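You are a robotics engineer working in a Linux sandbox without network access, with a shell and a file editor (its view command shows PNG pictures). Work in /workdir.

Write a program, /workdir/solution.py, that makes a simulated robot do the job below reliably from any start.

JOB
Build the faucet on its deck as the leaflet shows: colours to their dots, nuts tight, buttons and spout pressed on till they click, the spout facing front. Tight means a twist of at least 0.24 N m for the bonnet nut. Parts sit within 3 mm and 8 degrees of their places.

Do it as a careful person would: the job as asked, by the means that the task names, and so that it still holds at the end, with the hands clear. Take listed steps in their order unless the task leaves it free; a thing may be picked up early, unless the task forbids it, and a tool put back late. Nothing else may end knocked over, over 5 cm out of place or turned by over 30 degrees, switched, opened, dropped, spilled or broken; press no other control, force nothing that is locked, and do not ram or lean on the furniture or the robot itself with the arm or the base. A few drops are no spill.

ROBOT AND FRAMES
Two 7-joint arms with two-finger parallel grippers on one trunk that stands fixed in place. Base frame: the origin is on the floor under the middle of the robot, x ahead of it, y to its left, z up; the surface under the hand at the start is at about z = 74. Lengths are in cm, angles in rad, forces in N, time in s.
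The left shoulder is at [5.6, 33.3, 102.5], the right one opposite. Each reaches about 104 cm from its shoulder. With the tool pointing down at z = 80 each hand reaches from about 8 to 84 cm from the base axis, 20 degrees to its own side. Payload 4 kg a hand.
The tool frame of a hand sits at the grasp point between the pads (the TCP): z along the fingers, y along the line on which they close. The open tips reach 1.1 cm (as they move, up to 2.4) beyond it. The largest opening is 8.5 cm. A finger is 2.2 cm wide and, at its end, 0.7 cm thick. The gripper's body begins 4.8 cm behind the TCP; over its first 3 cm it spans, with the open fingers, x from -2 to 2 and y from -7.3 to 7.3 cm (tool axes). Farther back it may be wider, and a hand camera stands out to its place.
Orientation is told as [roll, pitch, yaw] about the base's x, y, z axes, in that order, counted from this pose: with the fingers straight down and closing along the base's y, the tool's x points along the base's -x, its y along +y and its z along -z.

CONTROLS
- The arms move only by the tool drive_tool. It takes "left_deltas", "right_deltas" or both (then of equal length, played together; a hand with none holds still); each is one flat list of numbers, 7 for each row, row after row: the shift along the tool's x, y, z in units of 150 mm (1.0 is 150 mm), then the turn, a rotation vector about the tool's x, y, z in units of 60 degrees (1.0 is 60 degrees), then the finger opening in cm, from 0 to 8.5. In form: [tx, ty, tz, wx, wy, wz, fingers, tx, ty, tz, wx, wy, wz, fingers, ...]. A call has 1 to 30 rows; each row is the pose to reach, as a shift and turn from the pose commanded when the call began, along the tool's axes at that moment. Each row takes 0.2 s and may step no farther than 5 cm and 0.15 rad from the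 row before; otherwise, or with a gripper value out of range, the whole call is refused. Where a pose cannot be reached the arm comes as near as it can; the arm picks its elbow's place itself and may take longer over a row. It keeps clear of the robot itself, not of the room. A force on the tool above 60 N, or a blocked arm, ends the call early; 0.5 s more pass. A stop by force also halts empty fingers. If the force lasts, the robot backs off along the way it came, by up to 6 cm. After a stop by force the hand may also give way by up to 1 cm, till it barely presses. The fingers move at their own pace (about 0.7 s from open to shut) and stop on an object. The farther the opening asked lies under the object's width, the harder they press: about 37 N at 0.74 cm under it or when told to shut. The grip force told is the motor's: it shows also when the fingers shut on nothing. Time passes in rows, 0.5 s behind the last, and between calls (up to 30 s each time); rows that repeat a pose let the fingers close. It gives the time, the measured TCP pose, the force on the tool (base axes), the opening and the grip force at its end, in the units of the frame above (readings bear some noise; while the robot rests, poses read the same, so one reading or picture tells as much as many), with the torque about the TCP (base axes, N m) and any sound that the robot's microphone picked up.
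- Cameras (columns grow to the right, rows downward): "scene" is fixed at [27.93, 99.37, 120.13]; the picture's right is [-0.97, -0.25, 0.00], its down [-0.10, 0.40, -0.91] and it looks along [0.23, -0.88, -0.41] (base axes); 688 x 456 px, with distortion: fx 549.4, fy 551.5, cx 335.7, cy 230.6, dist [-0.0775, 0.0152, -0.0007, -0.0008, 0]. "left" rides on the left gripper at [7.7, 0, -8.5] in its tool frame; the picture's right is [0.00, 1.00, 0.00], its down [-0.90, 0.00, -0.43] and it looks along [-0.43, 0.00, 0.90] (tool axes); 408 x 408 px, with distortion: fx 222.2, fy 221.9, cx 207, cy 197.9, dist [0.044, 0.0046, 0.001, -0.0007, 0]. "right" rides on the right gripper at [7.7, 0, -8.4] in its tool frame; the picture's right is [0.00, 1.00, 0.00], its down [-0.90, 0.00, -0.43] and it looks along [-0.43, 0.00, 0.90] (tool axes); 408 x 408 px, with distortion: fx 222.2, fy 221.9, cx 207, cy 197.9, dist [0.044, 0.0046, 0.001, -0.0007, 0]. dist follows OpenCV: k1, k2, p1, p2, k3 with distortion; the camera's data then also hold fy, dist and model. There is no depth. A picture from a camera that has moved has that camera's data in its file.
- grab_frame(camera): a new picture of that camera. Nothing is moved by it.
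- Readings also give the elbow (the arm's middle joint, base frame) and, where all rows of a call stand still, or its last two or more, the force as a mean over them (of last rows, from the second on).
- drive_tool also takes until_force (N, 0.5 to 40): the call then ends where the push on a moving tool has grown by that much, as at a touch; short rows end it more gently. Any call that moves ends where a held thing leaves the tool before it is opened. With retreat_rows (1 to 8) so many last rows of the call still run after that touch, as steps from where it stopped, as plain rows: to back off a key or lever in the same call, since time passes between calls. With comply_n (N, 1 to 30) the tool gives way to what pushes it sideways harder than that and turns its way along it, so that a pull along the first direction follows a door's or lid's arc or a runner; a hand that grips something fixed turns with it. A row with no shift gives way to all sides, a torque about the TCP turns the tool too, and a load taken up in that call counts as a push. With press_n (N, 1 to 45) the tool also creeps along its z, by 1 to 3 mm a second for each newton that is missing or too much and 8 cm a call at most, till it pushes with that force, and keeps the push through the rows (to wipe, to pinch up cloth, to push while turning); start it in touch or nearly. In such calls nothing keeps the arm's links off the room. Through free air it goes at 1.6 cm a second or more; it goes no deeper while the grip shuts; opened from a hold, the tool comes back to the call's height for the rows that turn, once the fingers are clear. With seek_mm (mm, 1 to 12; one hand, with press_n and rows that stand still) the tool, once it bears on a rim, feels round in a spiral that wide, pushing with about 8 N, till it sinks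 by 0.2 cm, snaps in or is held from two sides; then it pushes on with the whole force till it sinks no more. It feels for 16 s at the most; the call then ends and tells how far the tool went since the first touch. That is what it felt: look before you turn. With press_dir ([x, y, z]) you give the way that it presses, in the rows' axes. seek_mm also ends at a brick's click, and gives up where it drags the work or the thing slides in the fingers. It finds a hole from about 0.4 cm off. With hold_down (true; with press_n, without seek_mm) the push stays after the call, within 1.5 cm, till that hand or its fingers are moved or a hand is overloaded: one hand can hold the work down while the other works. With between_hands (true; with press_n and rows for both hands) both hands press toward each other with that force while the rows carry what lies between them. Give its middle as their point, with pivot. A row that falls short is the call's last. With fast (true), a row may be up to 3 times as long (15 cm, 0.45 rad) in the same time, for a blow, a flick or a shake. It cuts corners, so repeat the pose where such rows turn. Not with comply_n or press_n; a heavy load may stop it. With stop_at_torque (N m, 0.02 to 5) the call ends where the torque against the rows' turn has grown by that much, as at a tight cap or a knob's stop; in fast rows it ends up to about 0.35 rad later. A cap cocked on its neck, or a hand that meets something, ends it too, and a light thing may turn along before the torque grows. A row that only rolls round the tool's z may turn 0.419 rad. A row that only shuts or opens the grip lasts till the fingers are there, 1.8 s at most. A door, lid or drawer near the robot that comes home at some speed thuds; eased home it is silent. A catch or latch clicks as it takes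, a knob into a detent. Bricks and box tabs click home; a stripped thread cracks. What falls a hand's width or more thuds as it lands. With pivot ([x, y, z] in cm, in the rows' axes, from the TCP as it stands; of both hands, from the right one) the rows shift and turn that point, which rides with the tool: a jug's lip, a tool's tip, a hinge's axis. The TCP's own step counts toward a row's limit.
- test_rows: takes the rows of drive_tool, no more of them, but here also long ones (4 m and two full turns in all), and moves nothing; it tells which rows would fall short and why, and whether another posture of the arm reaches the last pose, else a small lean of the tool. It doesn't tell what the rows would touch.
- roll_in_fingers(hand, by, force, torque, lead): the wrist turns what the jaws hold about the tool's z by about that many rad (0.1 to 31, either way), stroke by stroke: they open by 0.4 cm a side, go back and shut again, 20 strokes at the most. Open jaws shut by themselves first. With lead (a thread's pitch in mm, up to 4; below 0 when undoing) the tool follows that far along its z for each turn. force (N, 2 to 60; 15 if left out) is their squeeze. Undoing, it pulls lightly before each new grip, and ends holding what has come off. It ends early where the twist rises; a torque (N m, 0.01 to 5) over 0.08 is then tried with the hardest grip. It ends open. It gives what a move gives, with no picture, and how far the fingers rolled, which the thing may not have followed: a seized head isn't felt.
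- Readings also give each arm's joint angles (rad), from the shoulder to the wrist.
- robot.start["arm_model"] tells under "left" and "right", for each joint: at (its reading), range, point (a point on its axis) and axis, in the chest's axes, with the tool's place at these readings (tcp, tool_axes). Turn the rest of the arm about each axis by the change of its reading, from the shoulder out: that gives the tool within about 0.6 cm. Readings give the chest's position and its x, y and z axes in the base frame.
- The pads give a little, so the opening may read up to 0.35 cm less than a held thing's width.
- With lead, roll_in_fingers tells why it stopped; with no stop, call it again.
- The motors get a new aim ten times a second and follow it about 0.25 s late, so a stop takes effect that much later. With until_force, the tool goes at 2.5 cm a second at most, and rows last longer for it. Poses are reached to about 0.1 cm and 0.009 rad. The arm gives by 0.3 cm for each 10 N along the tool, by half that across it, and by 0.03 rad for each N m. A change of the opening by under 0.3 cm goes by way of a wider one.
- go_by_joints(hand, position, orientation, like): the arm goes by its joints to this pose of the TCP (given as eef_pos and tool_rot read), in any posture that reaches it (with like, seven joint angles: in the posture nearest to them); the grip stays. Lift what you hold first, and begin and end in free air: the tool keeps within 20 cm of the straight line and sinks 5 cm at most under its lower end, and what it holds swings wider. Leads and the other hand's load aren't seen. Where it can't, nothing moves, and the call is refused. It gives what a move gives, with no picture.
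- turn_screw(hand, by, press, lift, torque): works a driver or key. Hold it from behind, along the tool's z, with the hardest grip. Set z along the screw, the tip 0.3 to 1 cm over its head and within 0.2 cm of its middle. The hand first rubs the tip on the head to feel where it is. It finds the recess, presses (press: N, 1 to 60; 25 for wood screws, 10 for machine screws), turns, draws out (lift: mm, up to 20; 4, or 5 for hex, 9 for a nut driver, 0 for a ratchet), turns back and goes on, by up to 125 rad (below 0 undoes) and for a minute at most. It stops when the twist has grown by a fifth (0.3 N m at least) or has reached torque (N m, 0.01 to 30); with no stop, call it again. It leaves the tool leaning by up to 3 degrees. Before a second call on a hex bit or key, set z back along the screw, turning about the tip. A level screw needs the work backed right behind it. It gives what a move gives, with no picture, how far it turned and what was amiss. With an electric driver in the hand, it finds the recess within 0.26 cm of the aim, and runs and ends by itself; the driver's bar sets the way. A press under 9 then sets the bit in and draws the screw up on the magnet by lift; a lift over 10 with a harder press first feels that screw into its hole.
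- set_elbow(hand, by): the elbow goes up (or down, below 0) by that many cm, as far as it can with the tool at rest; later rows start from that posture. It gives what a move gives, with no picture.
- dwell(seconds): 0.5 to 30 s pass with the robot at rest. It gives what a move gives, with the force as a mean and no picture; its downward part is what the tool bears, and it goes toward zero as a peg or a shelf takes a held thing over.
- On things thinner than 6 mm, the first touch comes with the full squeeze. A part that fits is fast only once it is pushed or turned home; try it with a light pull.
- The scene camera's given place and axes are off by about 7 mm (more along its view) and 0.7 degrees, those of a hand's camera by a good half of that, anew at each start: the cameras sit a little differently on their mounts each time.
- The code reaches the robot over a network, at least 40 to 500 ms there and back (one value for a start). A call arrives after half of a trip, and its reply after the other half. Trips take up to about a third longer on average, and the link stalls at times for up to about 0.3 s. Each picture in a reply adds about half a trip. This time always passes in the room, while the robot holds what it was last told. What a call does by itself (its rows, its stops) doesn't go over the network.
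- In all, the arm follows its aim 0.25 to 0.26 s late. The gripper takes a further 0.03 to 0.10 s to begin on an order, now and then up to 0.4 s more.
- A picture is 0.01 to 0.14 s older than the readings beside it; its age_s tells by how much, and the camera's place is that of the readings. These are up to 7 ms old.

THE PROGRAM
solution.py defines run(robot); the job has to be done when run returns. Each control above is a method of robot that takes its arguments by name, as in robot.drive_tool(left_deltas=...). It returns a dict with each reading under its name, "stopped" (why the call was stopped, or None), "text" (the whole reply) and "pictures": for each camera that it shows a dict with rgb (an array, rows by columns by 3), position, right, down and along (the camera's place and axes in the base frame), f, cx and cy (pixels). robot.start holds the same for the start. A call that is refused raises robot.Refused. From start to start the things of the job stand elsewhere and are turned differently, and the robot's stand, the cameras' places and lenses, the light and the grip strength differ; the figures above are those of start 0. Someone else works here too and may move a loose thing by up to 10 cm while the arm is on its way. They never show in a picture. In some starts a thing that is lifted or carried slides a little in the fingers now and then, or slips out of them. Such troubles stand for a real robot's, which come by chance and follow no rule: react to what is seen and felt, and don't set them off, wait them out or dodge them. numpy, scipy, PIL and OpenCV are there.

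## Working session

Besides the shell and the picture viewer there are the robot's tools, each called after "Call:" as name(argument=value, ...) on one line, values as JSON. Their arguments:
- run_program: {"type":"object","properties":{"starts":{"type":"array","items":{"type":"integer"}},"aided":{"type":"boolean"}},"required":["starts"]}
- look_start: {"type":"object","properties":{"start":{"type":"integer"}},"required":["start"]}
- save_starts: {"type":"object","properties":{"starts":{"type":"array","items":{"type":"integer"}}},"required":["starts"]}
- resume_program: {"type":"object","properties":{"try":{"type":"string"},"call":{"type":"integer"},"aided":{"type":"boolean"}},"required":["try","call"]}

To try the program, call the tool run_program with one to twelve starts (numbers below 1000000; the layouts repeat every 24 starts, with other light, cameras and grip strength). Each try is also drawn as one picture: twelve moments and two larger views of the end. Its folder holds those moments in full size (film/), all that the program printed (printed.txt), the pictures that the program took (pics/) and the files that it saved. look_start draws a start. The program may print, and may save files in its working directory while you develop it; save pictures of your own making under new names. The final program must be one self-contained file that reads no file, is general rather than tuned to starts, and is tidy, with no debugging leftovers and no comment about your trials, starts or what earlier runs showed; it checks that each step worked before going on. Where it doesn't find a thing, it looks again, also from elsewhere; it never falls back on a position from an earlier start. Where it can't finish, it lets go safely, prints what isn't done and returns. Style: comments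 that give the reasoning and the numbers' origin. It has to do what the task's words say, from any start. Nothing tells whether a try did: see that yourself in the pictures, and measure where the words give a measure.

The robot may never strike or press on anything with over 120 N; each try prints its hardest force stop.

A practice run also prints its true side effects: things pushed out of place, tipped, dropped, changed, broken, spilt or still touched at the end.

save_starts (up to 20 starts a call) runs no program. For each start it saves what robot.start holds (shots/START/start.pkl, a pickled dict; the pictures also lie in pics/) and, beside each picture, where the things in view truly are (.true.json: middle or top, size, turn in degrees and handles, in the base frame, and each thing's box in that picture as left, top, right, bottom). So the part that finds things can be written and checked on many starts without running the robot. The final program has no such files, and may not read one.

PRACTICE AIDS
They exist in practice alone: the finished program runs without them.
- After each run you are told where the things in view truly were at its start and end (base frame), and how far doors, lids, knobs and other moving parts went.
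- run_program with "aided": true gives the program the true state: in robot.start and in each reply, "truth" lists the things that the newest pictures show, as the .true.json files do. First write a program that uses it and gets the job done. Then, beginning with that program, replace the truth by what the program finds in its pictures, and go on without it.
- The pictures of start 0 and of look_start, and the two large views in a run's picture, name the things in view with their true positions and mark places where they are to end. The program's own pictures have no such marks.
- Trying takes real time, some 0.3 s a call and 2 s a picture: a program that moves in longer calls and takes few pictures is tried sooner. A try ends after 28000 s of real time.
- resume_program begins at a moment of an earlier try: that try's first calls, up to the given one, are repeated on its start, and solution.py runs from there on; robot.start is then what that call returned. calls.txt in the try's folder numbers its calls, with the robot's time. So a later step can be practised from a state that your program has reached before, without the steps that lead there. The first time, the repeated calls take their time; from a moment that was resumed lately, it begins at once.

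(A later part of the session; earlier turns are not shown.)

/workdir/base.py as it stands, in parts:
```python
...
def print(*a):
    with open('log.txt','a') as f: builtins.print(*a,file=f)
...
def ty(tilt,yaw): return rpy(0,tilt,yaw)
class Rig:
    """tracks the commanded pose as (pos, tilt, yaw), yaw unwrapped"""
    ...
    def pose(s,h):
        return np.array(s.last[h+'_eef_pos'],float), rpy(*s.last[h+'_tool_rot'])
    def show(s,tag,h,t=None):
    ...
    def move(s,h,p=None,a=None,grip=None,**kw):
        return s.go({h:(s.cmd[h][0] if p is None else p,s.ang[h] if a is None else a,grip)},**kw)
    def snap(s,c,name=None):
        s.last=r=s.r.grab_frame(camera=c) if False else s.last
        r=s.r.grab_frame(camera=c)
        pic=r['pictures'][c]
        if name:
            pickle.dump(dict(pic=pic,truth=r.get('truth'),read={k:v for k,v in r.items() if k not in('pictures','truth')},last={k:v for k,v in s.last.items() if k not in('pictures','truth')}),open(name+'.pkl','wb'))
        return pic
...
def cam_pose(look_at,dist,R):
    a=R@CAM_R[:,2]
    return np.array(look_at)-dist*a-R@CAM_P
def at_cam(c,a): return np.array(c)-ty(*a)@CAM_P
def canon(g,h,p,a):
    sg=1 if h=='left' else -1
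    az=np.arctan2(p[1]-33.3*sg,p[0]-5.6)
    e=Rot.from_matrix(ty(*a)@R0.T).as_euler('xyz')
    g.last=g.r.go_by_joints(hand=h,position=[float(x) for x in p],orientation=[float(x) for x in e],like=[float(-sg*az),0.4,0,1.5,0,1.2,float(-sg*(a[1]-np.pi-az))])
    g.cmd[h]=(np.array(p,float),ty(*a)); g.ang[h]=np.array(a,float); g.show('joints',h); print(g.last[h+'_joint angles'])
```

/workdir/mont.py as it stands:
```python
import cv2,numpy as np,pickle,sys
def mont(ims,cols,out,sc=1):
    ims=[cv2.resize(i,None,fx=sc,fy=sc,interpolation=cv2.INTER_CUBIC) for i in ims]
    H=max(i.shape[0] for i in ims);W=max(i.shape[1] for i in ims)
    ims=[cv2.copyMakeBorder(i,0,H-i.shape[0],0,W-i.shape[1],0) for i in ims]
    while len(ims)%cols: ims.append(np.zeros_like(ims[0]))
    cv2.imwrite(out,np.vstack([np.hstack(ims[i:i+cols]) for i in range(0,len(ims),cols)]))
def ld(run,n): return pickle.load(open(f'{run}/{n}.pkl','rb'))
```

View /workdir/v/a.png

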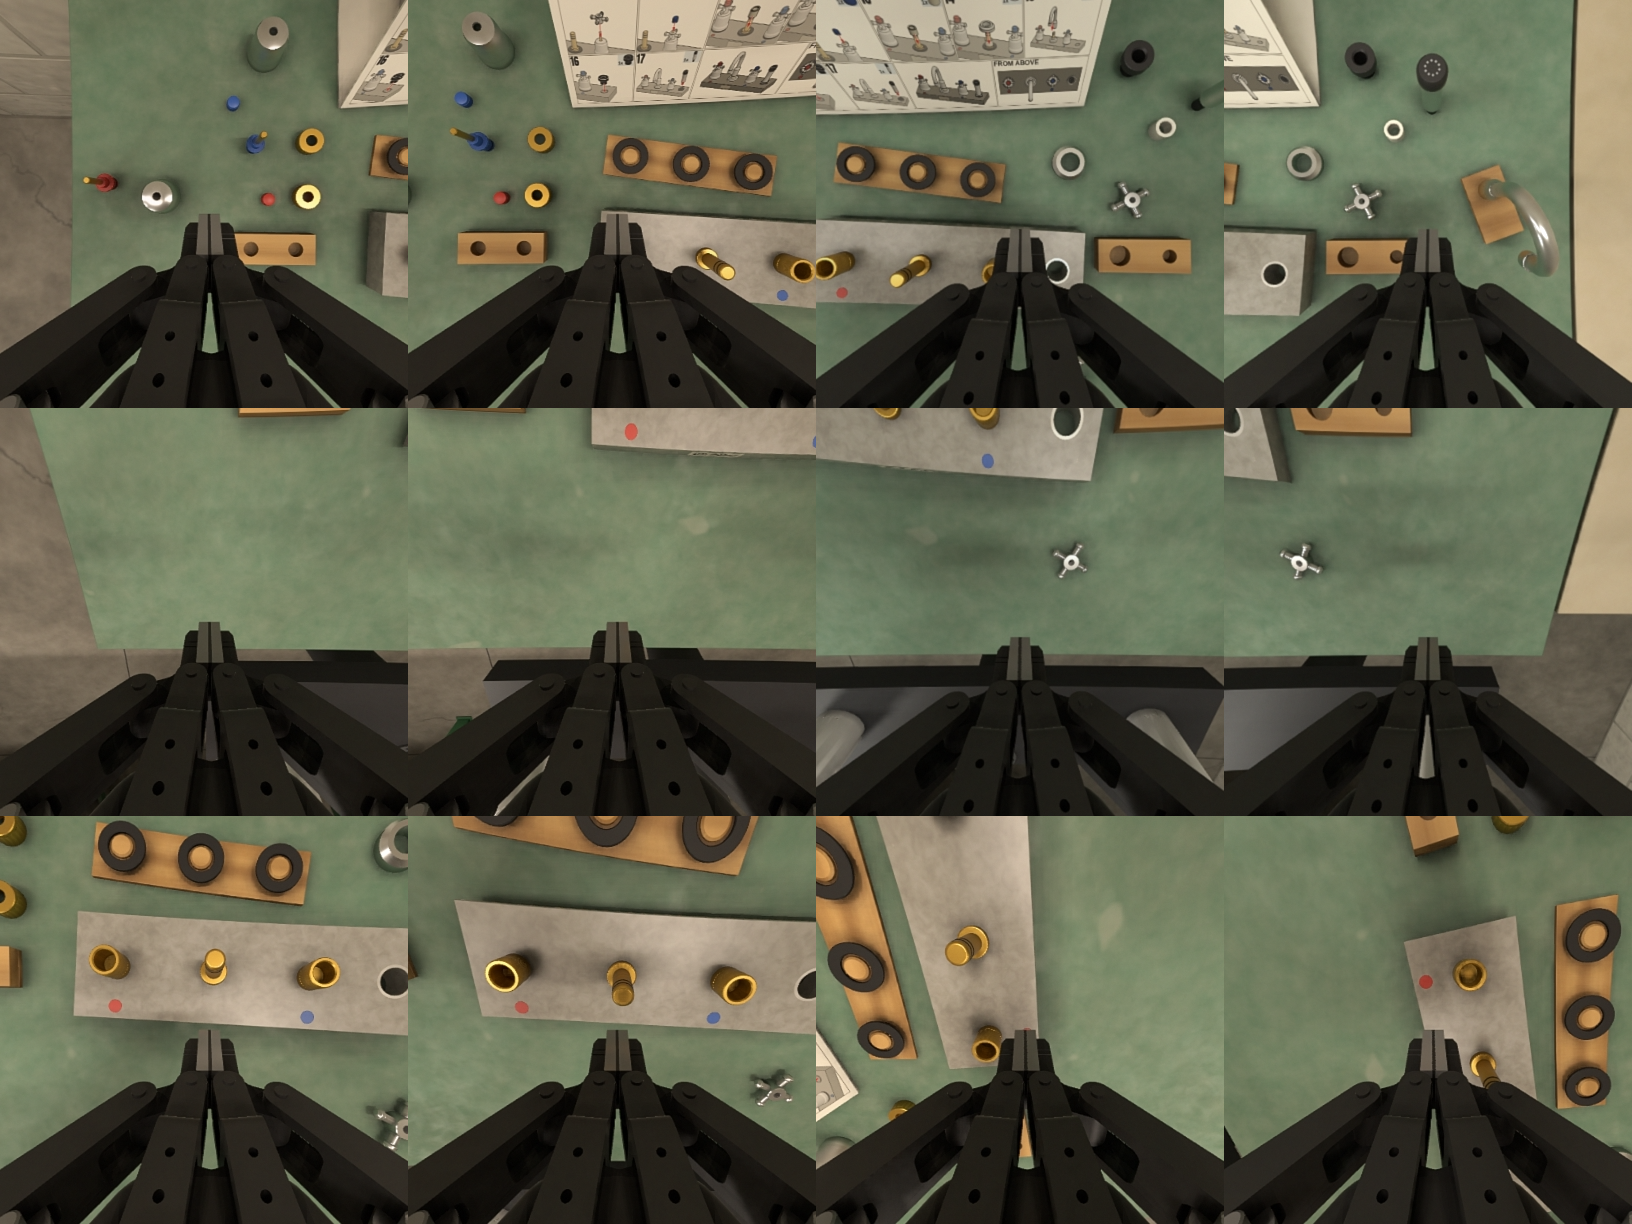

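```bash
cd /workdir; cat > vis.py <<'E'
import numpy as np, cv2, pickle
from scipy.spatial.transform import Rotation as Rot
from scipy.optimize import least_squares, minimize
class View:
    def __init__(s,pic,fix=None):
        s.pic=pic; s.rgb=np.asarray(pic['rgb']).astype(np.float32)
        s.p0=np.array(pic['position'],float)
        u,_,vt=np.linalg.svd(np.array([pic['right'],pic['down'],pic['along']],float).T); s.R0=u@vt
        s.f=np.array([pic['f'],pic.get('fy',pic['f'])]); s.c=np.array([pic['cx'],pic['cy']]); s.k=np.array(pic['dist'],float)
        s.setfix(np.zeros(6) if fix is None else fix)
    def setfix(s,fix):
        s.p=s.p0+s.R0@fix[:3]; s.R=s.R0@Rot.from_rotvec(fix[3:6]).as_matrix(); s.fs=1+(fix[6] if len(fix)>6 else 0)
    def px(s,P):
        Q=(np.asarray(P,float)-s.p)@s.R; z=np.maximum(Q[...,2],1e-3)
        x=np.clip(Q[...,0]/z,-3,3); y=np.clip(Q[...,1]/z,-3,3); r=x*x+y*y; k1,k2,p1,p2,_=s.k
        g=1+k1*r+k2*r*r
        return np.stack([x*g+2*p1*x*y+p2*(r+2*x*x),y*g+p1*(r+2*y*y)+2*p2*x*y],-1)*s.f*s.fs+s.c
    def rays(s,uv):
        K=np.array([[s.f[0]*s.fs,0,s.c[0]],[0,s.f[1]*s.fs,s.c[1]],[0,0,1]])
        n=cv2.undistortPoints(np.array(uv,float).reshape(-1,1,2),K,s.k).reshape(-1,2)
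        return np.c_[n,np.ones(len(n))]@s.R.T
    def onz(s,uv,z):
        r=s.rays(uv); return s.p+r*((z-s.p[2])/r[:,2])[:,None]
    def patch(s,xy,z,half,res,img=None):
        t=np.arange(-half,half+res/2,res); X,Y=np.meshgrid(xy[0]+t,xy[1]+t,indexing='ij')
        uv=s.px(np.stack([X,Y,np.full_like(X,z)],-1)).astype(np.float32)
        return cv2.remap(s.rgb if img is None else img,uv[...,0],uv[...,1],cv2.INTER_LINEAR),X,Y
def ld(run,n): return pickle.load(open(f'{run}/{n}.pkl','rb'))
E
cat > cal0.py <<'E'
from vis import *
import glob,sys,os
def dot(v,xy,z,col):
    for it in range(2):
        im,X,Y=v.patch(xy,z,1.6 if it==0 else 1.2,0.03)
        if (im.sum(-1)==0).mean()>0.01: return None
        c=im/(im.sum(-1,keepdims=True)+1)
        a=(c[...,0]-c[...,1]) if col==0 else (c[...,2]-c[...,0])
        if col==0: a=a-2*np.maximum(0,c[...,1]-c[...,2]-0.06)
        lo,hi=np.percentile(a,[40,95])
        if hi-lo<0.12: return None
        w=np.clip((a-lo)/(hi-lo)*2-0.5,0,1)
        xy=np.array([(w*X).sum(),(w*Y).sum()])/w.sum()
    r=np.sqrt(w.sum()*0.03**2/np.pi)
    return xy,r
for run in sorted(glob.glob('runs/008*')):
  d=[t for t in ld(run,'cal0_left')['truth'] if 'deck' in t['name']][0]
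  a=np.radians(d['yaw']+90); M=np.array([[np.cos(a),-np.sin(a)],[np.sin(a),np.cos(a)]])
  g=[np.array(d['centre'][:2])+M@[-4,y] for y in(14.5,-6)]
  out={}
  for h in('left','right'):
    obs=[]
    for f in sorted(glob.glob(f'{run}/*_{h}.pkl')):
        v=View(pickle.load(open(f,'rb'))['pic'])
        for k in(0,1):
            r=dot(v,g[k],77.2,k)
            if r is not None and 0.5<r[1]<0.9: obs.append((v,k,v.px([*r[0],77.2]),os.path.basename(f),r[1]))
    for nf in(6,7):
        def res(x):
            o=[]
            for v,k,uv,*_ in obs:
                v.setfix(x[5:]); o+=list(v.px([x[2*k],x[2*k+1],x[4]])-uv)
            return np.array(o)
        s=least_squares(res,np.r_[g[0],g[1],77.2,np.zeros(nf)],loss='soft_l1',f_scale=0.3)
        cov=np.linalg.inv(s.jac.T@s.jac)
        print(run,h,len(obs),'rms',np.round(np.std(s.fun),3),np.round(s.x[:8],3),np.round(s.x[8:],4),'sd',np.round(np.sqrt(np.diag(cov))*0.15,3))
        if nf==6: out[h]=s.x; print([(o[3][:4],o[1],round(o[4],2),np.round(e,2).tolist()) for o,e in zip(obs,s.fun.reshape(-1,2))])
  pickle.dump(out,open(run+'/cal.pk','wb'))
E
python3 cal0.py | sed 's/np.float64//g'
```

```text
runs/008_start0 left 9 rms 0.07 [ 5.0743e+01  1.2454e+01  5.0717e+01 -8.0210e+00  7.7529e+01  1.9000e-02
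 -3.3600e-01  7.0300e-01] [-0.0123 -0.0038 -0.0001] sd [0.015 0.019 0.026 0.07  0.032 0.145 0.232 0.093 0.01  0.006 0.002]
[('cal0', 0, (0.7), [0.1, -0.04]), ('cal0', 1, (0.7), [0.06, -0.02]), ('cal1', 0, (0.7), [-0.12, -0.04]), ('cal1', 1, (0.7), [-0.06, 0.01]), ('cal2', 0, (0.71), [0.17, 0.0]), ('cal3', 0, (0.68), [-0.09, 0.02]), ('cal4', 0, (0.7), [0.06, 0.09]), ('cal5', 0, (0.71), [-0.07, -0.01]), ('sv5_', 0, (0.69), [-0.02, -0.01])]
runs/008_start0 left 9 rms 0.07 [ 5.0743e+01  1.2453e+01  5.0717e+01 -8.0150e+00  7.7530e+01  2.7000e-02
 -3.4600e-01  8.8600e-01] [-0.0129 -0.0042 -0.     -0.0078] sd [1.800e-02 2.000e-02 2.700e-02 9.700e-02 3.400e-02 1.700e-01 2.580e-01
 2.121e+00 1.200e-02 8.000e-03 2.000e-03 9.000e-02]
runs/008_start0 right 12 rms 0.32 [ 5.0759e+01  1.2477e+01  5.0688e+01 -7.9210e+00  7.7483e+01 -2.2400e-01
  1.7000e-01  4.0000e-03] [-0.     -0.0069 -0.001 ] sd [0.014 0.019 0.011 0.012 0.036 0.036 0.027 0.038 0.001 0.001 0.001]
[('cal0', 0, (0.67), [-0.13, -0.24]), ('cal0', 1, (0.68), [0.01, 0.05]), ('cal1', 0, (0.67), [-0.25, 0.07]), ('cal1', 1, (0.67), [-0.02, 0.28]), ('cal2', 1, (0.64), [0.41, -0.41]), ('cal3', 0, (0.68), [-0.14, 0.12]), ('cal4', 1, (0.68), [-0.03, -0.27]), ('cal5', 1, (0.67), [-0.01, 0.08]), ('sv2_', 1, (0.66), [-0.03, -0.16]), ('sv3_', 0, (0.58), [0.9, 0.95]), ('sv4_', 0, (0.67), [-0.07, -0.19]), ('sv4_', 1, (0.67), [0.17, 0.18])]
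runs/008_start0 right 12 rms 0.321 [ 5.0759e+01  1.2475e+01  5.0689e+01 -7.9210e+00  7.7480e+01 -2.3000e-01
  1.6800e-01  5.4000e-02] [-0.     -0.0067 -0.001  -0.002 ] sd [0.014 0.024 0.012 0.013 0.038 0.049 0.027 0.298 0.001 0.002 0.001 0.012]
runs/008_start19 left 8 rms 0.057 [55.647 18.267 54.444 -2.033 77.421 -0.288  0.675  0.218] [-0.0017  0.0087  0.0015] sd [0.028 0.066 0.09  0.029 0.037 0.205 0.2   0.109 0.006 0.008 0.004]
[('cal0', 0, (0.69), [-0.0, -0.03]), ('cal0', 1, (0.68), [-0.02, 0.04]), ('cal1', 0, (0.68), [0.04, 0.04]), ('cal1', 1, (0.66), [0.05, -0.08]), ('cal4', 0, (0.68), [-0.01, -0.12]), ('cal5', 0, (0.68), [0.0, 0.12]), ('sv2_', 1, (0.67), [-0.04, 0.06]), ('sv5_', 0, (0.68), [-0.04, -0.01])]
runs/008_start19 left 8 rms 0.057 [55.649 18.267 54.446 -2.026 77.422 -0.261  0.683  0.384] [-0.0013  0.0076  0.0015 -0.0069] sd [0.04  0.066 0.095 0.073 0.037 0.367 0.204 1.713 0.007 0.014 0.004 0.071]
runs/008_start19 right 11 rms 0.192 [55.708 18.26  54.594 -2.061 77.457  0.235 -0.305 -0.55 ] [ 0.0011  0.0007 -0.0015] sd [0.016 0.018 0.009 0.012 0.031 0.043 0.047 0.039 0.002 0.002 0.001]
[('cal0', 0, (0.66), [0.22, -0.16]), ('cal0', 1, (0.65), [-0.04, 0.12]), ('cal1', 0, (0.67), [-0.05, -0.07]), ('cal1', 1, (0.66), [-0.11, 0.16]), ('cal2', 1, (0.64), [-0.12, -0.06]), ('cal3', 0, (0.67), [-0.11, -0.14]), ('cal3', 1, (0.59), [0.76, 0.15]), ('cal4', 1, (0.66), [0.05, -0.07]), ('cal5', 1, (0.66), [-0.15, -0.01]), ('sv3_', 0, (0.67), [0.01, 0.1]), ('sv4_', 1, (0.66), [0.03, 0.03])]
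runs/008_start19 right 11 rms 0.19 [55.715 18.302 54.585 -2.067 77.459  0.3   -0.364 -1.277] [-0.0013 -0.0021 -0.0006  0.0283] sd [0.017 0.039 0.012 0.012 0.031 0.074 0.07  0.626 0.003 0.003 0.001 0.024]
```

```bash
cd /workdir; cat > solution.py <<'E'
import sys,os
sys.path.insert(0,'/workdir')
from base import *
PI=np.pi
def ext(w): return 2.4-(5.69-np.sqrt(32.66-(w/2-.55)**2))
def run(robot):
    g=Rig(robot)
    canon(g,'left',[45,36,102],(0,PI)); canon(g,'right',[45,-36,102],(0,PI))
    for w in (8.5,5.2,2.5,0):
        g.move('left',[42,40,77.2],grip=w,hold=4)
        g.move('left',[42,40,74.5],step=0.3,until_force=3); print('TOUCH',w,ext(w))
        g.move('left',g.cmd['left'][0]+[0,0,2])
    g.move('left',[45,36,98])
    def show(h,o,sg,name,xy,w,tip,zc,yaw=PI,op=None):
        op=op or min(8.5,w+2.2); z=tip+ext(w)
        g.move(h,[*xy,96],(0,yaw),grip=op)
        g.move(h,[*xy,z+7]); g.move(h,[*xy,z],step=2); g.snap(h,name+'_open')
        g.move(h,grip=max(0,w-0.8),hold=3); print('GRIP',name); g.snap(h,name+'_shut')
        g.move(h,[*xy,98],step=3)
        hy=PI+sg*PI/2
        g.move(h,[48,sg*8,100+z-zc],(0,hy)); g.snap(h,name+'_held'); g.snap(o,name+'_side')
        g.move(h,[48,sg*10,102],(-0.9,hy)); g.snap(o,name+'_under')
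        g.move(h,[48,sg*10,100],(0,hy))
        g.move(h,[*xy,96],(0,yaw)); g.move(h,[*xy,z+2]); g.move(h,[*xy,z+0.05],step=1); g.move(h,grip=op,hold=2); g.move(h,[*xy,96])
    A=(-1.126,PI/2); g.move('right',[48,-25,104],(0,PI/2)); g.move('right',cam_pose([48,8,100],16.5,ty(*A)),A)
    for a in [('cart',(38.5,15.4),0.8,79.0,77.5),('cover',(53.8,53.8),4.6,76.5,76.3),('nut',(66.5,35.6),3.6,74.4,74.8),('btn',(56.9,41.8),1.9,74.3,74.7),('gask',(65.1,13.9),5.2,75.2,75.6)]:
        show('left','right',1,*a)
    g.move('left',[48,30,104],(0,1.5*PI)); g.move('right',[48,-25,104],(0,PI/2))
    A=(-1.126,1.5*PI); g.move('left',cam_pose([48,-8,100],16.5,ty(*A)),A)
    for a in [('spr',(37.4,-10.2),3.5,82,79.5),('collar',(42.1,-24.9),4.2,75.8,75.5),('flange',(61.9,-25.5),5.2,74.15,74.7),('bush',(68.9,-15.9),2.8,74.6,75),('handle',(70.5,-25),3.5,74.5,75,0.75*PI)]:
        show('right','left',-1,*a)
    g.move('left',[48,30,104],(0,1.5*PI))
    # deck and spout from low down
    g.move('right',[45,-30,104],(0,PI/2))
    A=(-0.7,1.5*PI); g.move('left',cam_pose([55,12.5,80],17,ty(*A)),A); g.snap('left','deck_side')
    g.move('left',[48,30,104],(0,1.5*PI))
    g.move('left',[48,10,106],(0,1.5*PI))
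    A=(-0.9,1.5*PI); g.move('left',cam_pose([57,-42,85],30,ty(*A)),A); g.snap('left','spout_side0')
    g.move('left',[48,30,104],(0,1.5*PI))
    g.move('right',[45,-58,106],(0,PI/2))
    A=(-0.9,PI/2); g.move('right',cam_pose([57,-42.5,84],21,ty(*A)),A); g.snap('right','spout_side1')
    g.move('right',[57,-55,106],(0,PI/2))
    A=(0,PI); g.move('right',at_cam([57,-42.5,110],A),A); g.snap('right','spout_top')
E
```

```text
(no output)
```

Call:
run_program(starts=[0], aided=true)

```text
start 0: the program ran to its end; ended at 413 s after 215 calls; force stops 0; side effects: none; picture: runs/009_start0/film.png
truly, at the start (base frame, cm): faucet display deck middle [54.9, -1.8, 78.7], turned -90.0 degrees; base gasket middle [65.1, 13.9, 75.6], turned -88.0 degrees; base gasket middle [65.4, 5.1, 75.6], turned -88.0 degrees; base gasket middle [65.7, -3.7, 75.6], turned -88.0 degrees; red cartridge middle [38.5, 15.4, 77.6], turned 116.0 degrees; valve cover middle [53.8, 53.8, 76.3], turned -70.0 degrees; cross handle middle [70.5, -25.0, 75.0], turned -90.0 degrees; blue cartridge middle [68.1, 24.3, 77.6], turned -55.0 degrees; valve cover middle [81.7, 30.5, 76.3], turned -52.0 degrees; cross handle middle [76.1, -37.2, 75.0], turned -16.0 degrees; spout flange middle [61.9, -25.5, 74.7], turned -95.0 degrees; swivel bush middle [68.9, -15.9, 75.0], turned 102.0 degrees; sprayer collar middle [42.1, -24.9, 75.5], turned -77.0 degrees; side sprayer middle [37.4, -10.2, 79.4], turned -65.0 degrees; bonnet nut middle [66.5, 35.6, 74.8], turned 73.0 degrees; red index button middle [56.9, 41.8, 74.7], turned 90.0 degrees
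truly, at the end (base frame, cm): faucet display deck middle [54.9, -1.8, 78.7], turned -90.0 degrees; base gasket middle [65.2, 13.9, 75.6], turned -89.0 degrees; base gasket middle [65.4, 5.1, 75.6], turned -88.0 degrees; base gasket middle [65.7, -3.7, 75.6], turned -88.0 degrees; red cartridge middle [38.6, 15.5, 77.6], turned 117.0 degrees; valve cover middle [54.0, 53.9, 76.3], turned -74.0 degrees; cross handle middle [70.2, -25.1, 75.0], turned -90.0 degrees; blue cartridge middle [68.1, 24.3, 77.6], turned -55.0 degrees; valve cover middle [81.7, 30.5, 76.3], turned -52.0 degrees; cross handle middle [76.1, -37.2, 75.0], turned -16.0 degrees; spout flange middle [61.9, -25.2, 74.7], turned -95.0 degrees; swivel bush middle [68.9, -15.8, 75.0], turned 103.0 degrees; sprayer collar middle [40.1, -16.2, 75.5], turned -77.0 degrees; side sprayer middle [37.5, -10.2, 79.4], turned -65.0 degrees; bonnet nut middle [66.5, 35.7, 74.8], turned 74.0 degrees; red index button middle [57.0, 41.9, 74.7], turned 91.0 degrees
```

```bash
cd /workdir; L=runs/009_start0/log.txt; grep -B1 -E "TOUCH|GRIP" $L | grep -v '^--' | cut -c1-200; grep reach $L | cut -c1-40,130-
```

```text
drive l t 21.6 [41.98, 40.02, 75.09] [-0.002, -0.004, -3.139] err [-0.02  0.02  0.59] F [-1.1, -0.3, 0.5] T [-0.03, -0.02, 0.01] w 8.5 0.3 stopped in row 10 (left hand): the force on the tool changed 
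TOUCH 8.5 1.0654563480765122
drive l t 26.8 [42.01, 40.01, 76.07] [0.003, 0.007, -3.14] err [0.01 0.01 1.57] F [-0.2, -0.3, 0.8] T [0.05, 0.01, 0.02] w 5.25 0.0 stopped in row 6 (left hand): the force on the tool changed by as mu
TOUCH 5.2 2.0445571512544496
drive l t 31.8 [41.93, 39.96, 76.4] [-0.002, -0.004, 3.134] err [-0.07 -0.04  1.9 ] F [0.4, 0.1, 0.4] T [0.0, 0.0, 0.03] w 2.54 0.1 stopped in row 5 (left hand): the force on the tool changed by as mu
TOUCH 2.5 2.381860364994892
drive l t 36.6 [42.05, 40.03, 76.4] [-0.003, 0.003, -3.14] err [0.05 0.03 1.9 ] F [0.4, -0.3, 0.1] T [0.01, 0.0, 0.01] w 0.01 26.6 stopped in row 4 (left hand): the force on the tool changed by as muc
TOUCH 0 2.3983653187888687
drive l t 55.0 [38.5, 15.41, 81.44] [0.007, -0.002, -3.14] err [0.   0.01 0.02] F [0.6, 0.6, -0.2] T [0.01, -0.02, -0.03] w 0.83 37.3 None []
GRIP cart
drive l t 88.0 [53.8, 53.83, 78.68] [0.005, -0.002, -3.138] err [0.   0.03 0.03] F [-0.5, 0.6, -0.3] T [-0.05, 0.0, 0.0] w 4.51 28.4 None []
GRIP cover
drive l t 120.7 [66.56, 35.62, 76.73] [0.005, 0.0, -3.138] err [0.06 0.02 0.04] F [-1.0, -0.6, 1.1] T [-0.03, 0.0, 0.02] w 3.5 28.6 None []
GRIP nut
drive l t 152.9 [56.83, 41.92, 76.75] [0.003, -0.002, -3.14] err [-0.07  0.12  0.04] F [-0.2, 0.6, -0.5] T [0.0, 0.01, 0.03] w 1.89 36.9 None []
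GRIP btn
drive l t 185.9 [65.06, 13.91, 77.29] [0.004, -0.002, -3.136] err [-0.04  0.01  0.05] F [-0.2, -0.4, 0.4] T [-0.03, -0.03, -0.01] w 5.2 35.9 None []
GRIP gask
drive r t 229.5 [37.25, -10.13, 84.4] [-0.002, -0.003, -3.14] err [-0.15  0.07  0.1 ] F [0.3, 0.4, 0.1] T [-0.01, 0.03, 0.04] w 3.45 28.7 None []
GRIP spr
drive r t 260.8 [41.95, -24.95, 77.91] [-0.002, -0.003, -3.142] err [-0.15 -0.05 -0.1 ] F [-1.1, 0.3, 0.1] T [-0.01, -0.02, -0.01] w 3.43 0.1 None []
GRIP collar
drive r t 293.2 [61.83, -25.3, 76.26] [-0.002, -0.003, -3.138] err [-0.07  0.2   0.07] F [0.0, 0.6, 0.4] T [-0.04, -0.02, -0.04] w 5.16 36.0 None []
GRIP flange
drive r t 325.6 [68.69, -15.81, 76.9] [-0.004, -0.007, 3.14] err [-0.21  0.09 -0.06] F [0.5, 0.7, -0.3] T [0.0, -0.01, 0.0] w 2.7 28.4 None []
GRIP bush
drive r t 358.7 [70.31, -24.94, 76.75] [0.0, -0.005, 2.358] err [-0.19  0.06 -0.05] F [0.3, 0.3, -0.3] T [-0.01, 0.04, 0.01] w 3.27 21.4 None []
GRIP handle
```

```bash
cd /workdir; cat > side.py <<'E'
from vis import *
from mont import mont
cal={'left':np.array([0.0,-0.3,0.6,-0.011,-0.004,0]),'right':np.array([-0.224,0.17,0.0,0,-0.0069,-0.001])}
c=pickle.load(open('runs/008_start0/cal.pk','rb')); cal={h:c[h][5:] for h in c}
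r='runs/009_start0'
ims=[];und=[]
for n,h,hh,zc in [('cart','left',4,77.5),('cover','left',3.2,76.3),('nut','left',2.4,74.8),('btn','left',1.6,74.7),('spr','right',6,79.5),('flange','right',3.2,74.7),('bush','right',2,75),('handle','right',3.2,75)]:
    o='right' if h=='left' else 'left'
    d=ld(r,n+'_side'); v=View(d['pic'],cal[o]); p=d['last'][h+'_eef_pos']
    t=np.linspace(-hh,hh,470); Z,X=np.meshgrid(-t,t,indexing='ij')
    uv=v.px(np.stack([p[0]+X,np.full_like(X,p[1]),100+Z],-1)).astype(np.float32)
    im=cv2.remap(v.rgb,uv[...,0],uv[...,1],cv2.INTER_CUBIC)
    im=np.ascontiguousarray((255*(np.clip(im,0,255)/255)**0.7).astype(np.uint8)[...,::-1])
    for k in np.arange(-6,12,0.5):
        a=int(round((k+hh)/(2*hh)*469)); L=14 if k%1==0 else 7
        cv2.line(im,(a,469),(a,469-L),(0,255,255),1)
        b=int(round((hh-(74+k-zc))/(2*hh)*469)); cv2.line(im,(0,b),(L,b),(0,255,255),1)
        if k%1==0: cv2.putText(im,str(int(k)),(16,b+4),0,0.4,(0,255,255))
    ims.append(im)
    und.append(np.ascontiguousarray((255*(ld(r,n+'_under')['pic']['rgb']/255)**0.7).astype(np.uint8)[::-1,::-1,::-1][130:300,120:290]))
mont(ims,4,'v/a.png'); mont(und,4,'v/b.png',2)
E
python3 side.py
```

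```text
(no output)
```

View /workdir/v/a.png

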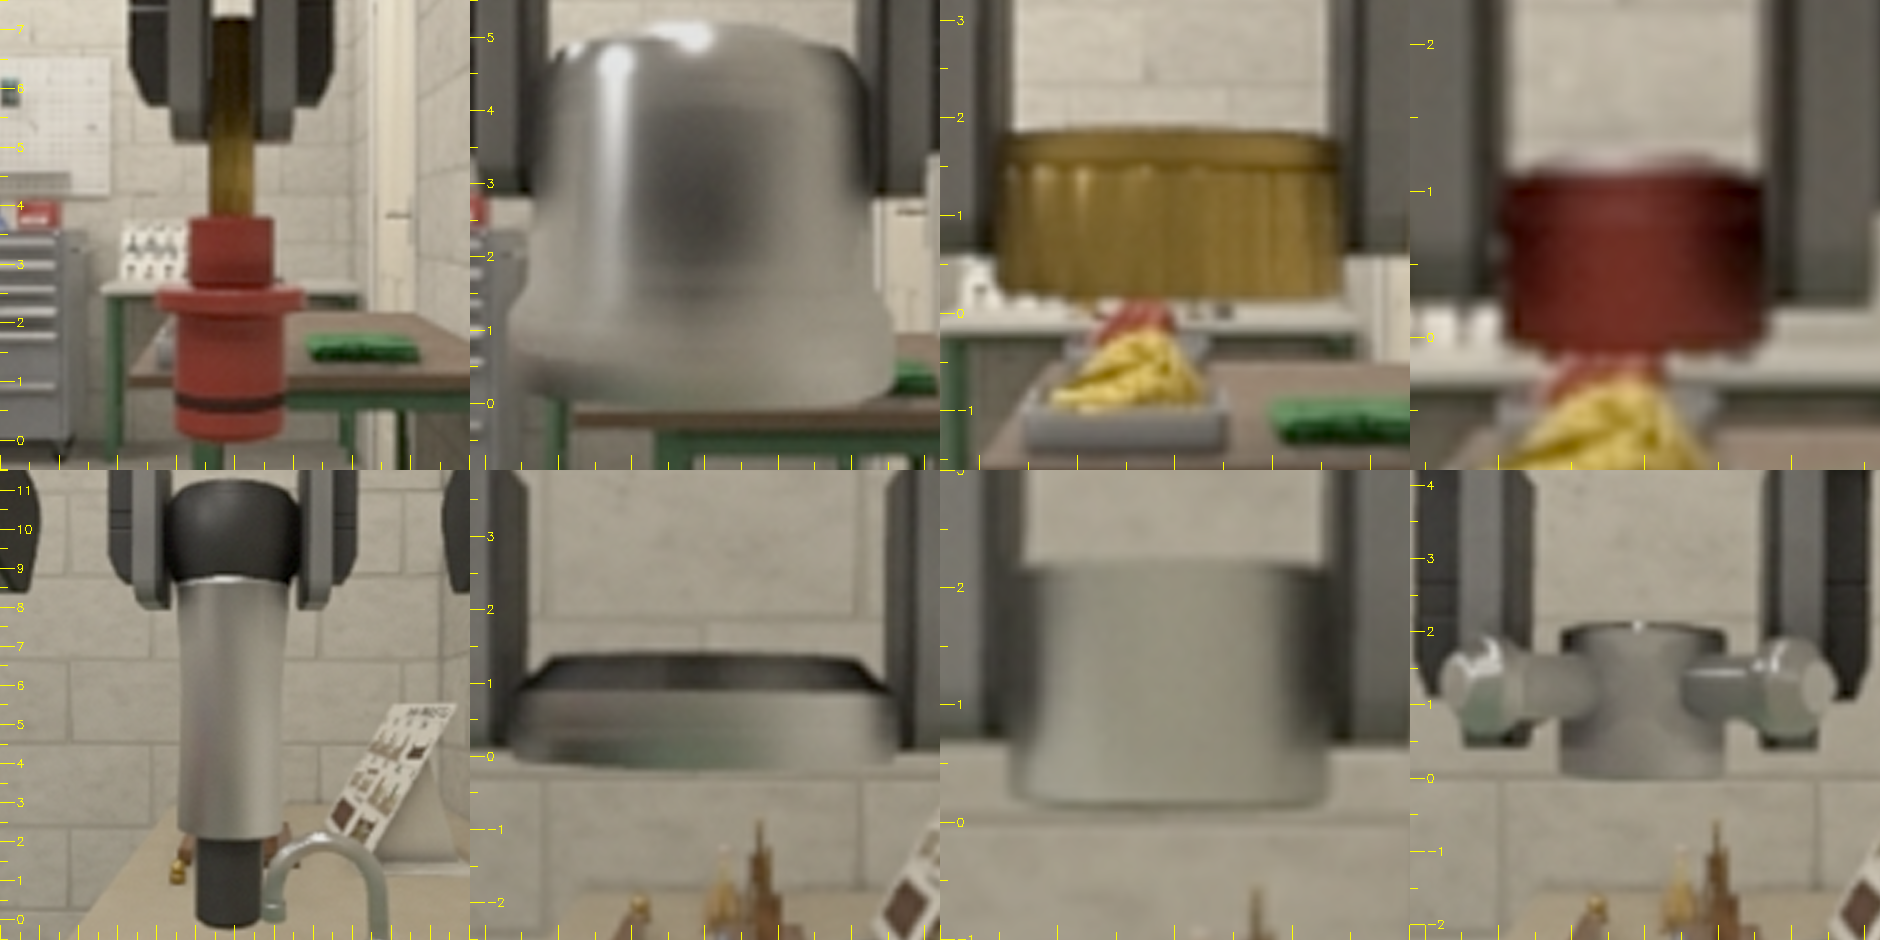

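View /workdir/v/b.png

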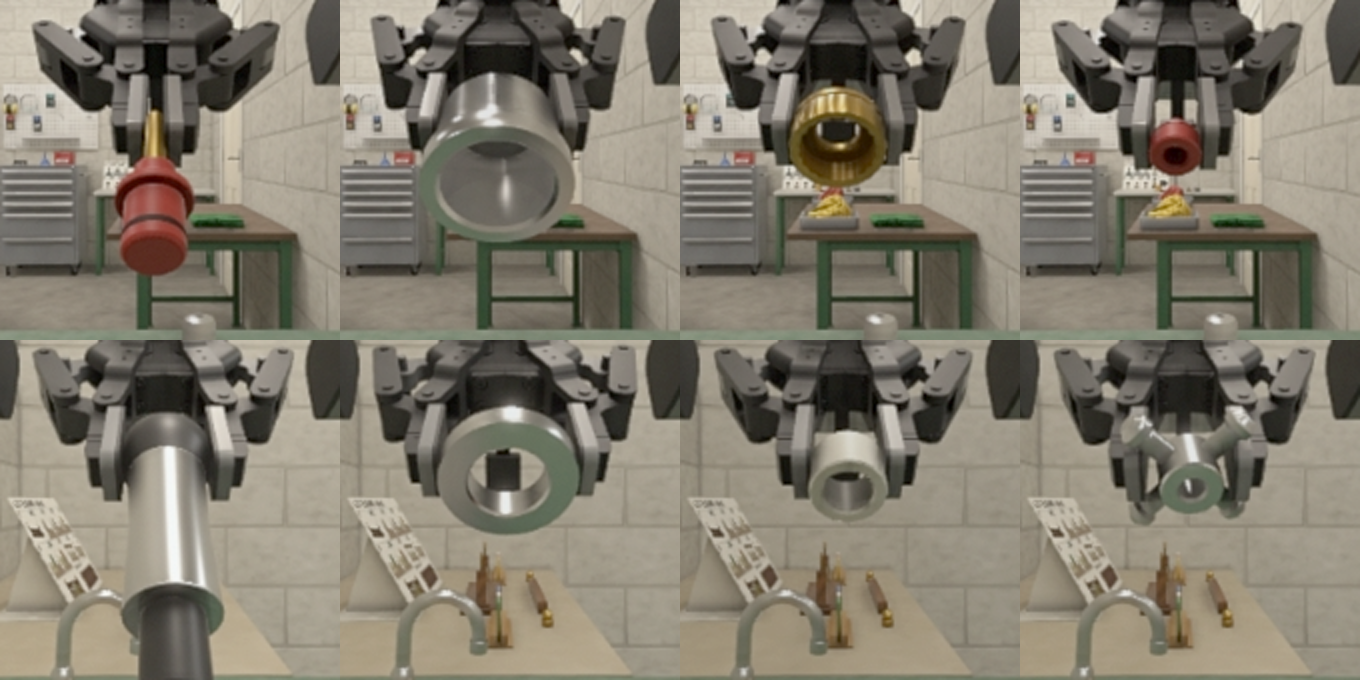

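```bash
cd /workdir; python3 -c "
from mont import *
r='runs/009_start0'
f=lambda n: np.ascontiguousarray(ld(r,n)['pic']['rgb'][::-1,::-1,::-1])
a=[f(n) for n in 'deck_side spout_side1 spout_top collar_open'.split()]
mont(a,4,'v/a.png',1.15)
mont([f(n+s)[60:260,110:310] for s in ('_open','_held') for n in 'cart cover nut btn gask spr flange handle'.split()],8,'v/b.png',1.2)
"
```

```text
(no output)
```

View /workdir/v/a.png

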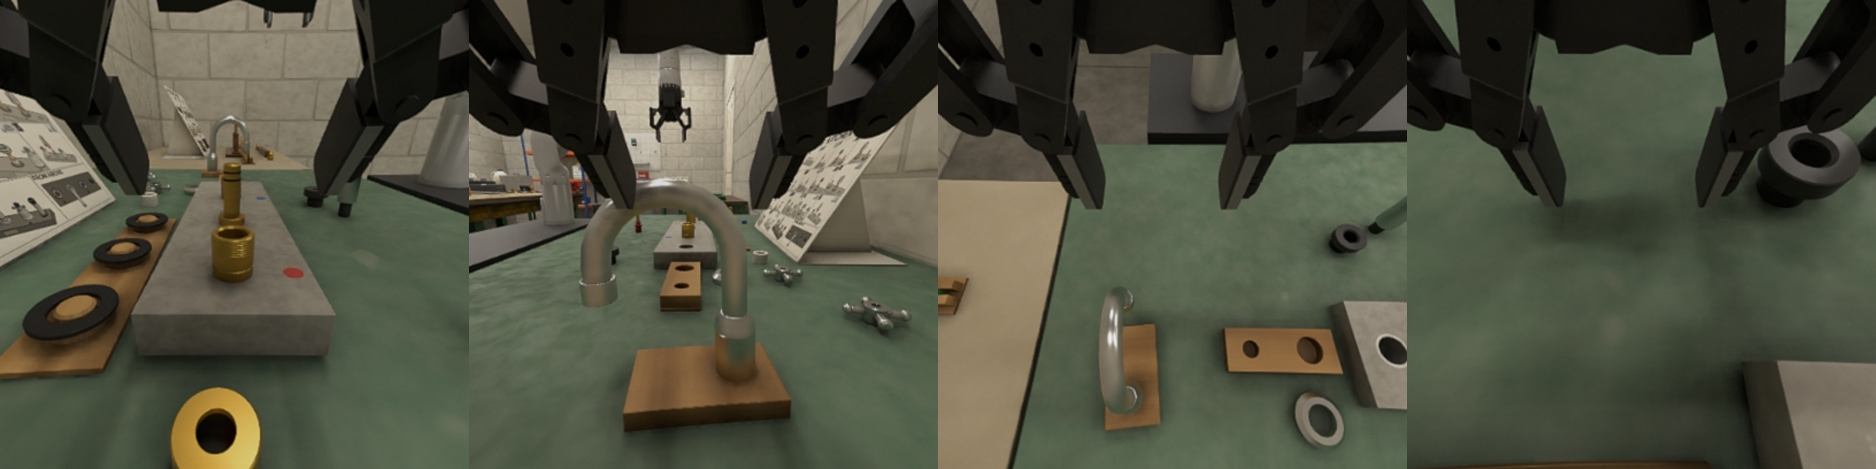

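View /workdir/v/b.png

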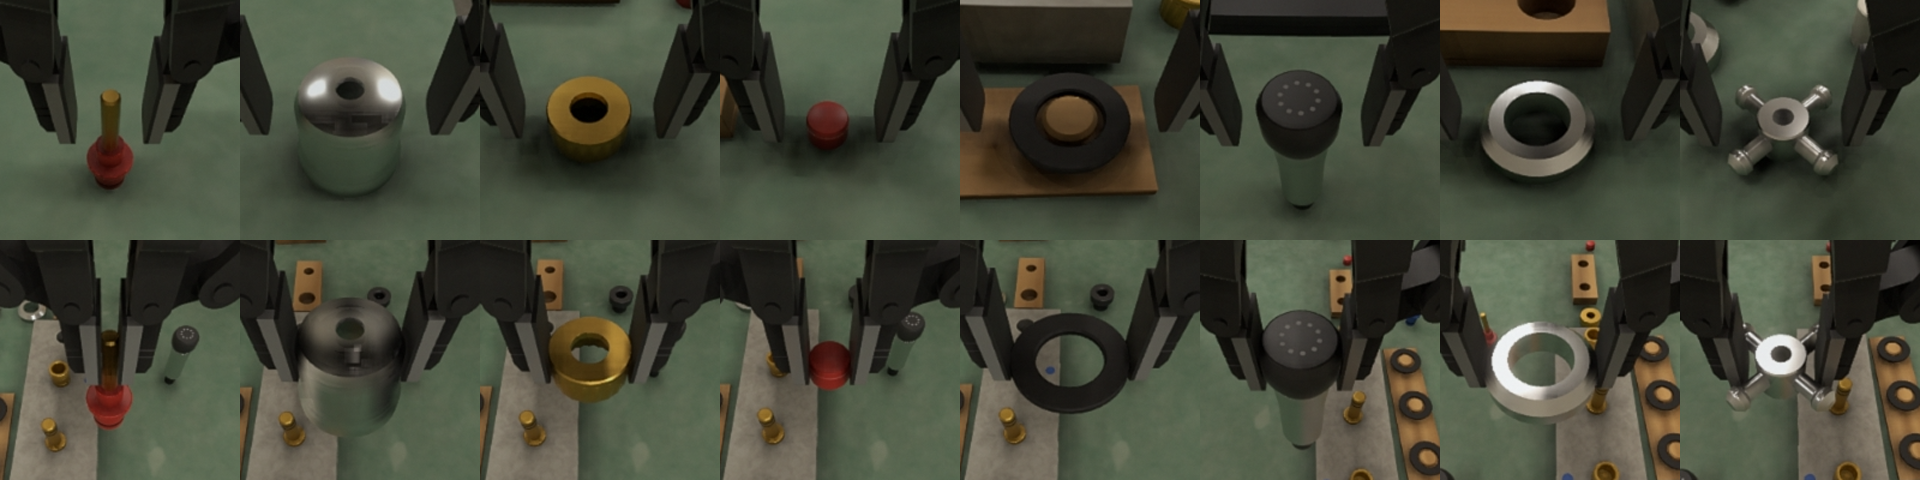

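```bash
cd /workdir; cat >> vis.py <<'E'
def unit(v): v=np.asarray(v,float); return v/np.linalg.norm(v,axis=-1,keepdims=True)
class Lathe:
    def __init__(s,outer,inner=None,rings=(),sides=()):
        s.outer=np.array(outer,float); s.inner=np.array(inner if inner else [(0,0),(0,99)],float); s.rings=[list(r) for r in rings]; s.sides=sides
        s.h=s.outer[-1,1]; s.r=s.outer[:,0].max()
    def inside(s,P):
        rho=np.hypot(P[...,0],P[...,1]); z=P[...,2]
        ri=np.interp(z,s.inner[:,1],s.inner[:,0])
        return (z>0.03)&(z<s.h-0.03)&(rho<np.interp(z,s.outer[:,1],s.outer[:,0])-0.04)&((rho>ri+0.04)|(ri==0))
    def edges(s,eye):
        P=[];T=[]
        for r,z in s.rings:
            n=int(max(16,r*36)); a=np.arange(n)*2*np.pi/n
            P.append(np.c_[r*np.cos(a),r*np.sin(a),np.full(n,z)]); T.append(np.c_[-np.sin(a),np.cos(a),np.zeros(n)])
        az=np.arctan2(eye[1],eye[0]); d=np.hypot(eye[0],eye[1])
        for (r0,z0),(r1,z1) in s.sides:
            c=(r0+(r1-r0)/(z1-z0)*(eye[2]-z0))/max(d,1e-6)
            if abs(c)<0.9:
                for a in(az+np.arccos(c),az-np.arccos(c)):
                    A=np.array([r0*np.cos(a),r0*np.sin(a),z0]);B=np.array([r1*np.cos(a),r1*np.sin(a),z1])
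                    n=max(2,int(6*np.linalg.norm(np.cross(B-A,unit(eye-A))))); t=(np.arange(n)[:,None]+.5)/n
                    P.append(A+t*(B-A));T.append(np.tile(unit(B-A),(n,1)))
        P=np.vstack(P);T=np.vstack(T)
        ok=~s.inside(P[:,None]+unit(eye-P)[:,None]*np.linspace(0.35,3.2,40)[:,None]**2).any(1)
        return P[ok],T[ok]
def grads(v):
    if not hasattr(v,'g'):
        im=np.sqrt(v.rgb+6); im/=np.median(im[:200].mean(-1))
        im=cv2.GaussianBlur(cv2.resize(im,None,fx=3,fy=3,interpolation=cv2.INTER_CUBIC),(0,0),1.5)
        v.g=[cv2.Sobel(im,cv2.CV_32F,*d,ksize=3)*3/8 for d in((1,0),(0,1))]
    return v.g
def strength(v,uv,n):
    gx,gy=grads(v); m=(uv*3+1).astype(np.float32)
    if m.ndim==2: m=m[None]
    a=cv2.remap(gx,m,None,cv2.INTER_LINEAR);b=cv2.remap(gy,m,None,cv2.INTER_LINEAR)
    g=np.linalg.norm(a*n[:,:1]+b*n[:,1:],axis=-1); t=np.linalg.norm(b*n[:,:1]-a*n[:,1:],axis=-1)
    g=np.maximum(g-0.7*t,0)
    return g/(g+0.08)
def prep(v,m,base):
    P,T=m.edges(v.p-base); P=P+base; uv=v.px(P); t=v.px(P+0.01*T)-uv
    ok=(uv>3).all(1)&(uv[:,0]<404)&(uv[:,1]<getattr(v,'maxrow',404))
    P,uv,t=P[ok],uv[ok],unit(t[ok])
    J=np.stack([(v.px(P+e*0.05)-uv)/0.05 for e in np.eye(3)],-1)
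    return uv,np.c_[-t[:,1],t[:,0]],J
def fit(views,m,base,span=0.6):
    base=np.array(base,float)
    while True:
        step=max(span/12,0.008); t=np.arange(-12,13)*step; D=np.stack(np.meshgrid(t,t,indexing='ij'),-1).reshape(-1,2)
        S=0;N=0
        for v in views:
            uv,n,J=prep(v,m,base)
            if len(uv)<8: continue
            S=S+strength(v,uv+np.einsum('pij,dj->dpi',J[:,:,:2],D),n).sum(1); N+=len(uv)
        if N==0: return base,0
        k=np.argmax(S); base[:2]+=D[k]
        if step<=0.008: return base,S[k]/N
        span=step*2
def score(views,m,base):
    S=0;N=1e-9
    for v in views:
        uv,n,J=prep(v,m,base)
        if len(uv): S+=strength(v,uv,n).sum(); N+=len(uv)
    return S/N
def overlay(v,items,centre,half=50,sc=4):
    c=np.round(v.px(centre)).astype(int); im=np.ascontiguousarray(v.rgb[...,::-1].astype(np.uint8))
    M=np.array([[sc,0,(half-c[0])*sc],[0,sc,(half-c[1])*sc]],float); im=cv2.warpAffine(im,M,(2*half*sc,)*2,flags=cv2.INTER_CUBIC)
    for m,b in items:
        for u in prep(v,m,np.array(b,float))[0]: cv2.circle(im,tuple(int(x) for x in np.round((u-c+half)*sc*16)),12,(255,255,0),-1,cv2.LINE_AA,4)
    return im
E
cat > dims.py <<'E'
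from vis import *
from mont import mont
import glob
np.set_printoptions(suppress=True,precision=3)
def load(run,cal,pat='*'):
    o=[]
    for f in sorted(glob.glob(f'{run}/{pat}.pkl')):
        d=pickle.load(open(f,'rb')); pic=d['pic']; h='left' if np.linalg.norm(np.array(pic['position'])-d['last']['left_eef_pos'])<11.7 else 'right'
        v=View(pic,cal[h][5:]); v.maxrow=212; v.name=f; o.append(v)
    return o
ims=[]
for run in('runs/008_start0','runs/008_start19'):
    cal=pickle.load(open(run+'/cal.pk','rb')); V=load(run,cal,'cal*')+load(run,cal,'sv*')
    red=cal['left'][:2]; blue=cal['right'][2:4]; u=unit(red-blue); w=np.array([u[1],-u[0]]); mid=(red+blue)/2
    print(run,np.linalg.norm(red-blue))
    def loc(p): return np.array([(p[:2]-mid)@w,(p[:2]-mid)@u])
    for name,y,x,rr,zz in [('valve',10.2,4.2,(1.0,1.4),80.2),('valve',-10.2,4.2,(1.0,1.4),80.2),('post',0,4.2,(0.8,),83.4),('postfoot',0,4.2,(1.4,),77.9),('hole',-19,4.2,(1.3,1.5),77.5),('dot',10.2,0,(0.7,),77.5),('dot',-10.2,0,(0.7,),77.5)]:
        b=np.r_[mid+x*w+y*u,zz]
        best=max((fit(V,Lathe([(0,0),(0,.01)],rings=[(r,0) for r in rr]),np.r_[b[:2],z],0.5) for z in zz+np.arange(-.4,.41,.1)),key=lambda a:a[1])
        f=lambda q: -score(V,Lathe([(0,0),(0,.01)],rings=[(r,0) for r in q[3:]]),q[:3])
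        q=np.r_[best[0],rr]; s=minimize(f,q,method='Nelder-Mead',options=dict(initial_simplex=np.vstack([q,q+0.05*np.eye(len(q))]),xatol=0.002,fatol=1e-4))
        print(name,loc(s.x),s.x[2:],round(s.fun,2))
        if run.endswith('19') and name!='dot': ims.append(overlay(V[1 if name!='hole' else 1],[(Lathe([(0,0),(0,.01)],rings=[(r,0) for r in s.x[3:]]),s.x[:3])],s.x[:3],30,5))
mont(ims,5,'v/a.png')
E
python3 dims.py
```

```text
runs/008_start0 20.374719726156577
valve [ 4.189 10.245] [80.348  1.028  1.347] -0.71
valve [  4.193 -10.193] [80.351  1.035  1.341] -0.7
post [ 4.249 -0.014] [83.403  0.795] -0.63
postfoot [4.322 0.01 ] [77.814  1.389] -0.49
hole [  4.225 -18.794] [77.554  1.409  1.409] -0.85
dot [ 0.007 10.181] [77.511  0.69 ] -0.66
dot [  0.025 -10.212] [77.504  0.698] -0.63
runs/008_start19 20.355905671003317
valve [ 4.188 10.181] [80.404  1.059  1.334] -0.72
valve [  4.129 -10.17 ] [80.402  1.059  1.351] -0.71
post [4.186 0.06 ] [83.31   0.779] -0.63
postfoot [4.264 0.047] [78.047  1.378] -0.5
hole [  4.113 -18.775] [77.486  1.423  1.424] -0.85
dot [ 0.03  10.183] [77.428  0.689] -0.65
dot [ -0.052 -10.164] [77.441  0.695] -0.6
```

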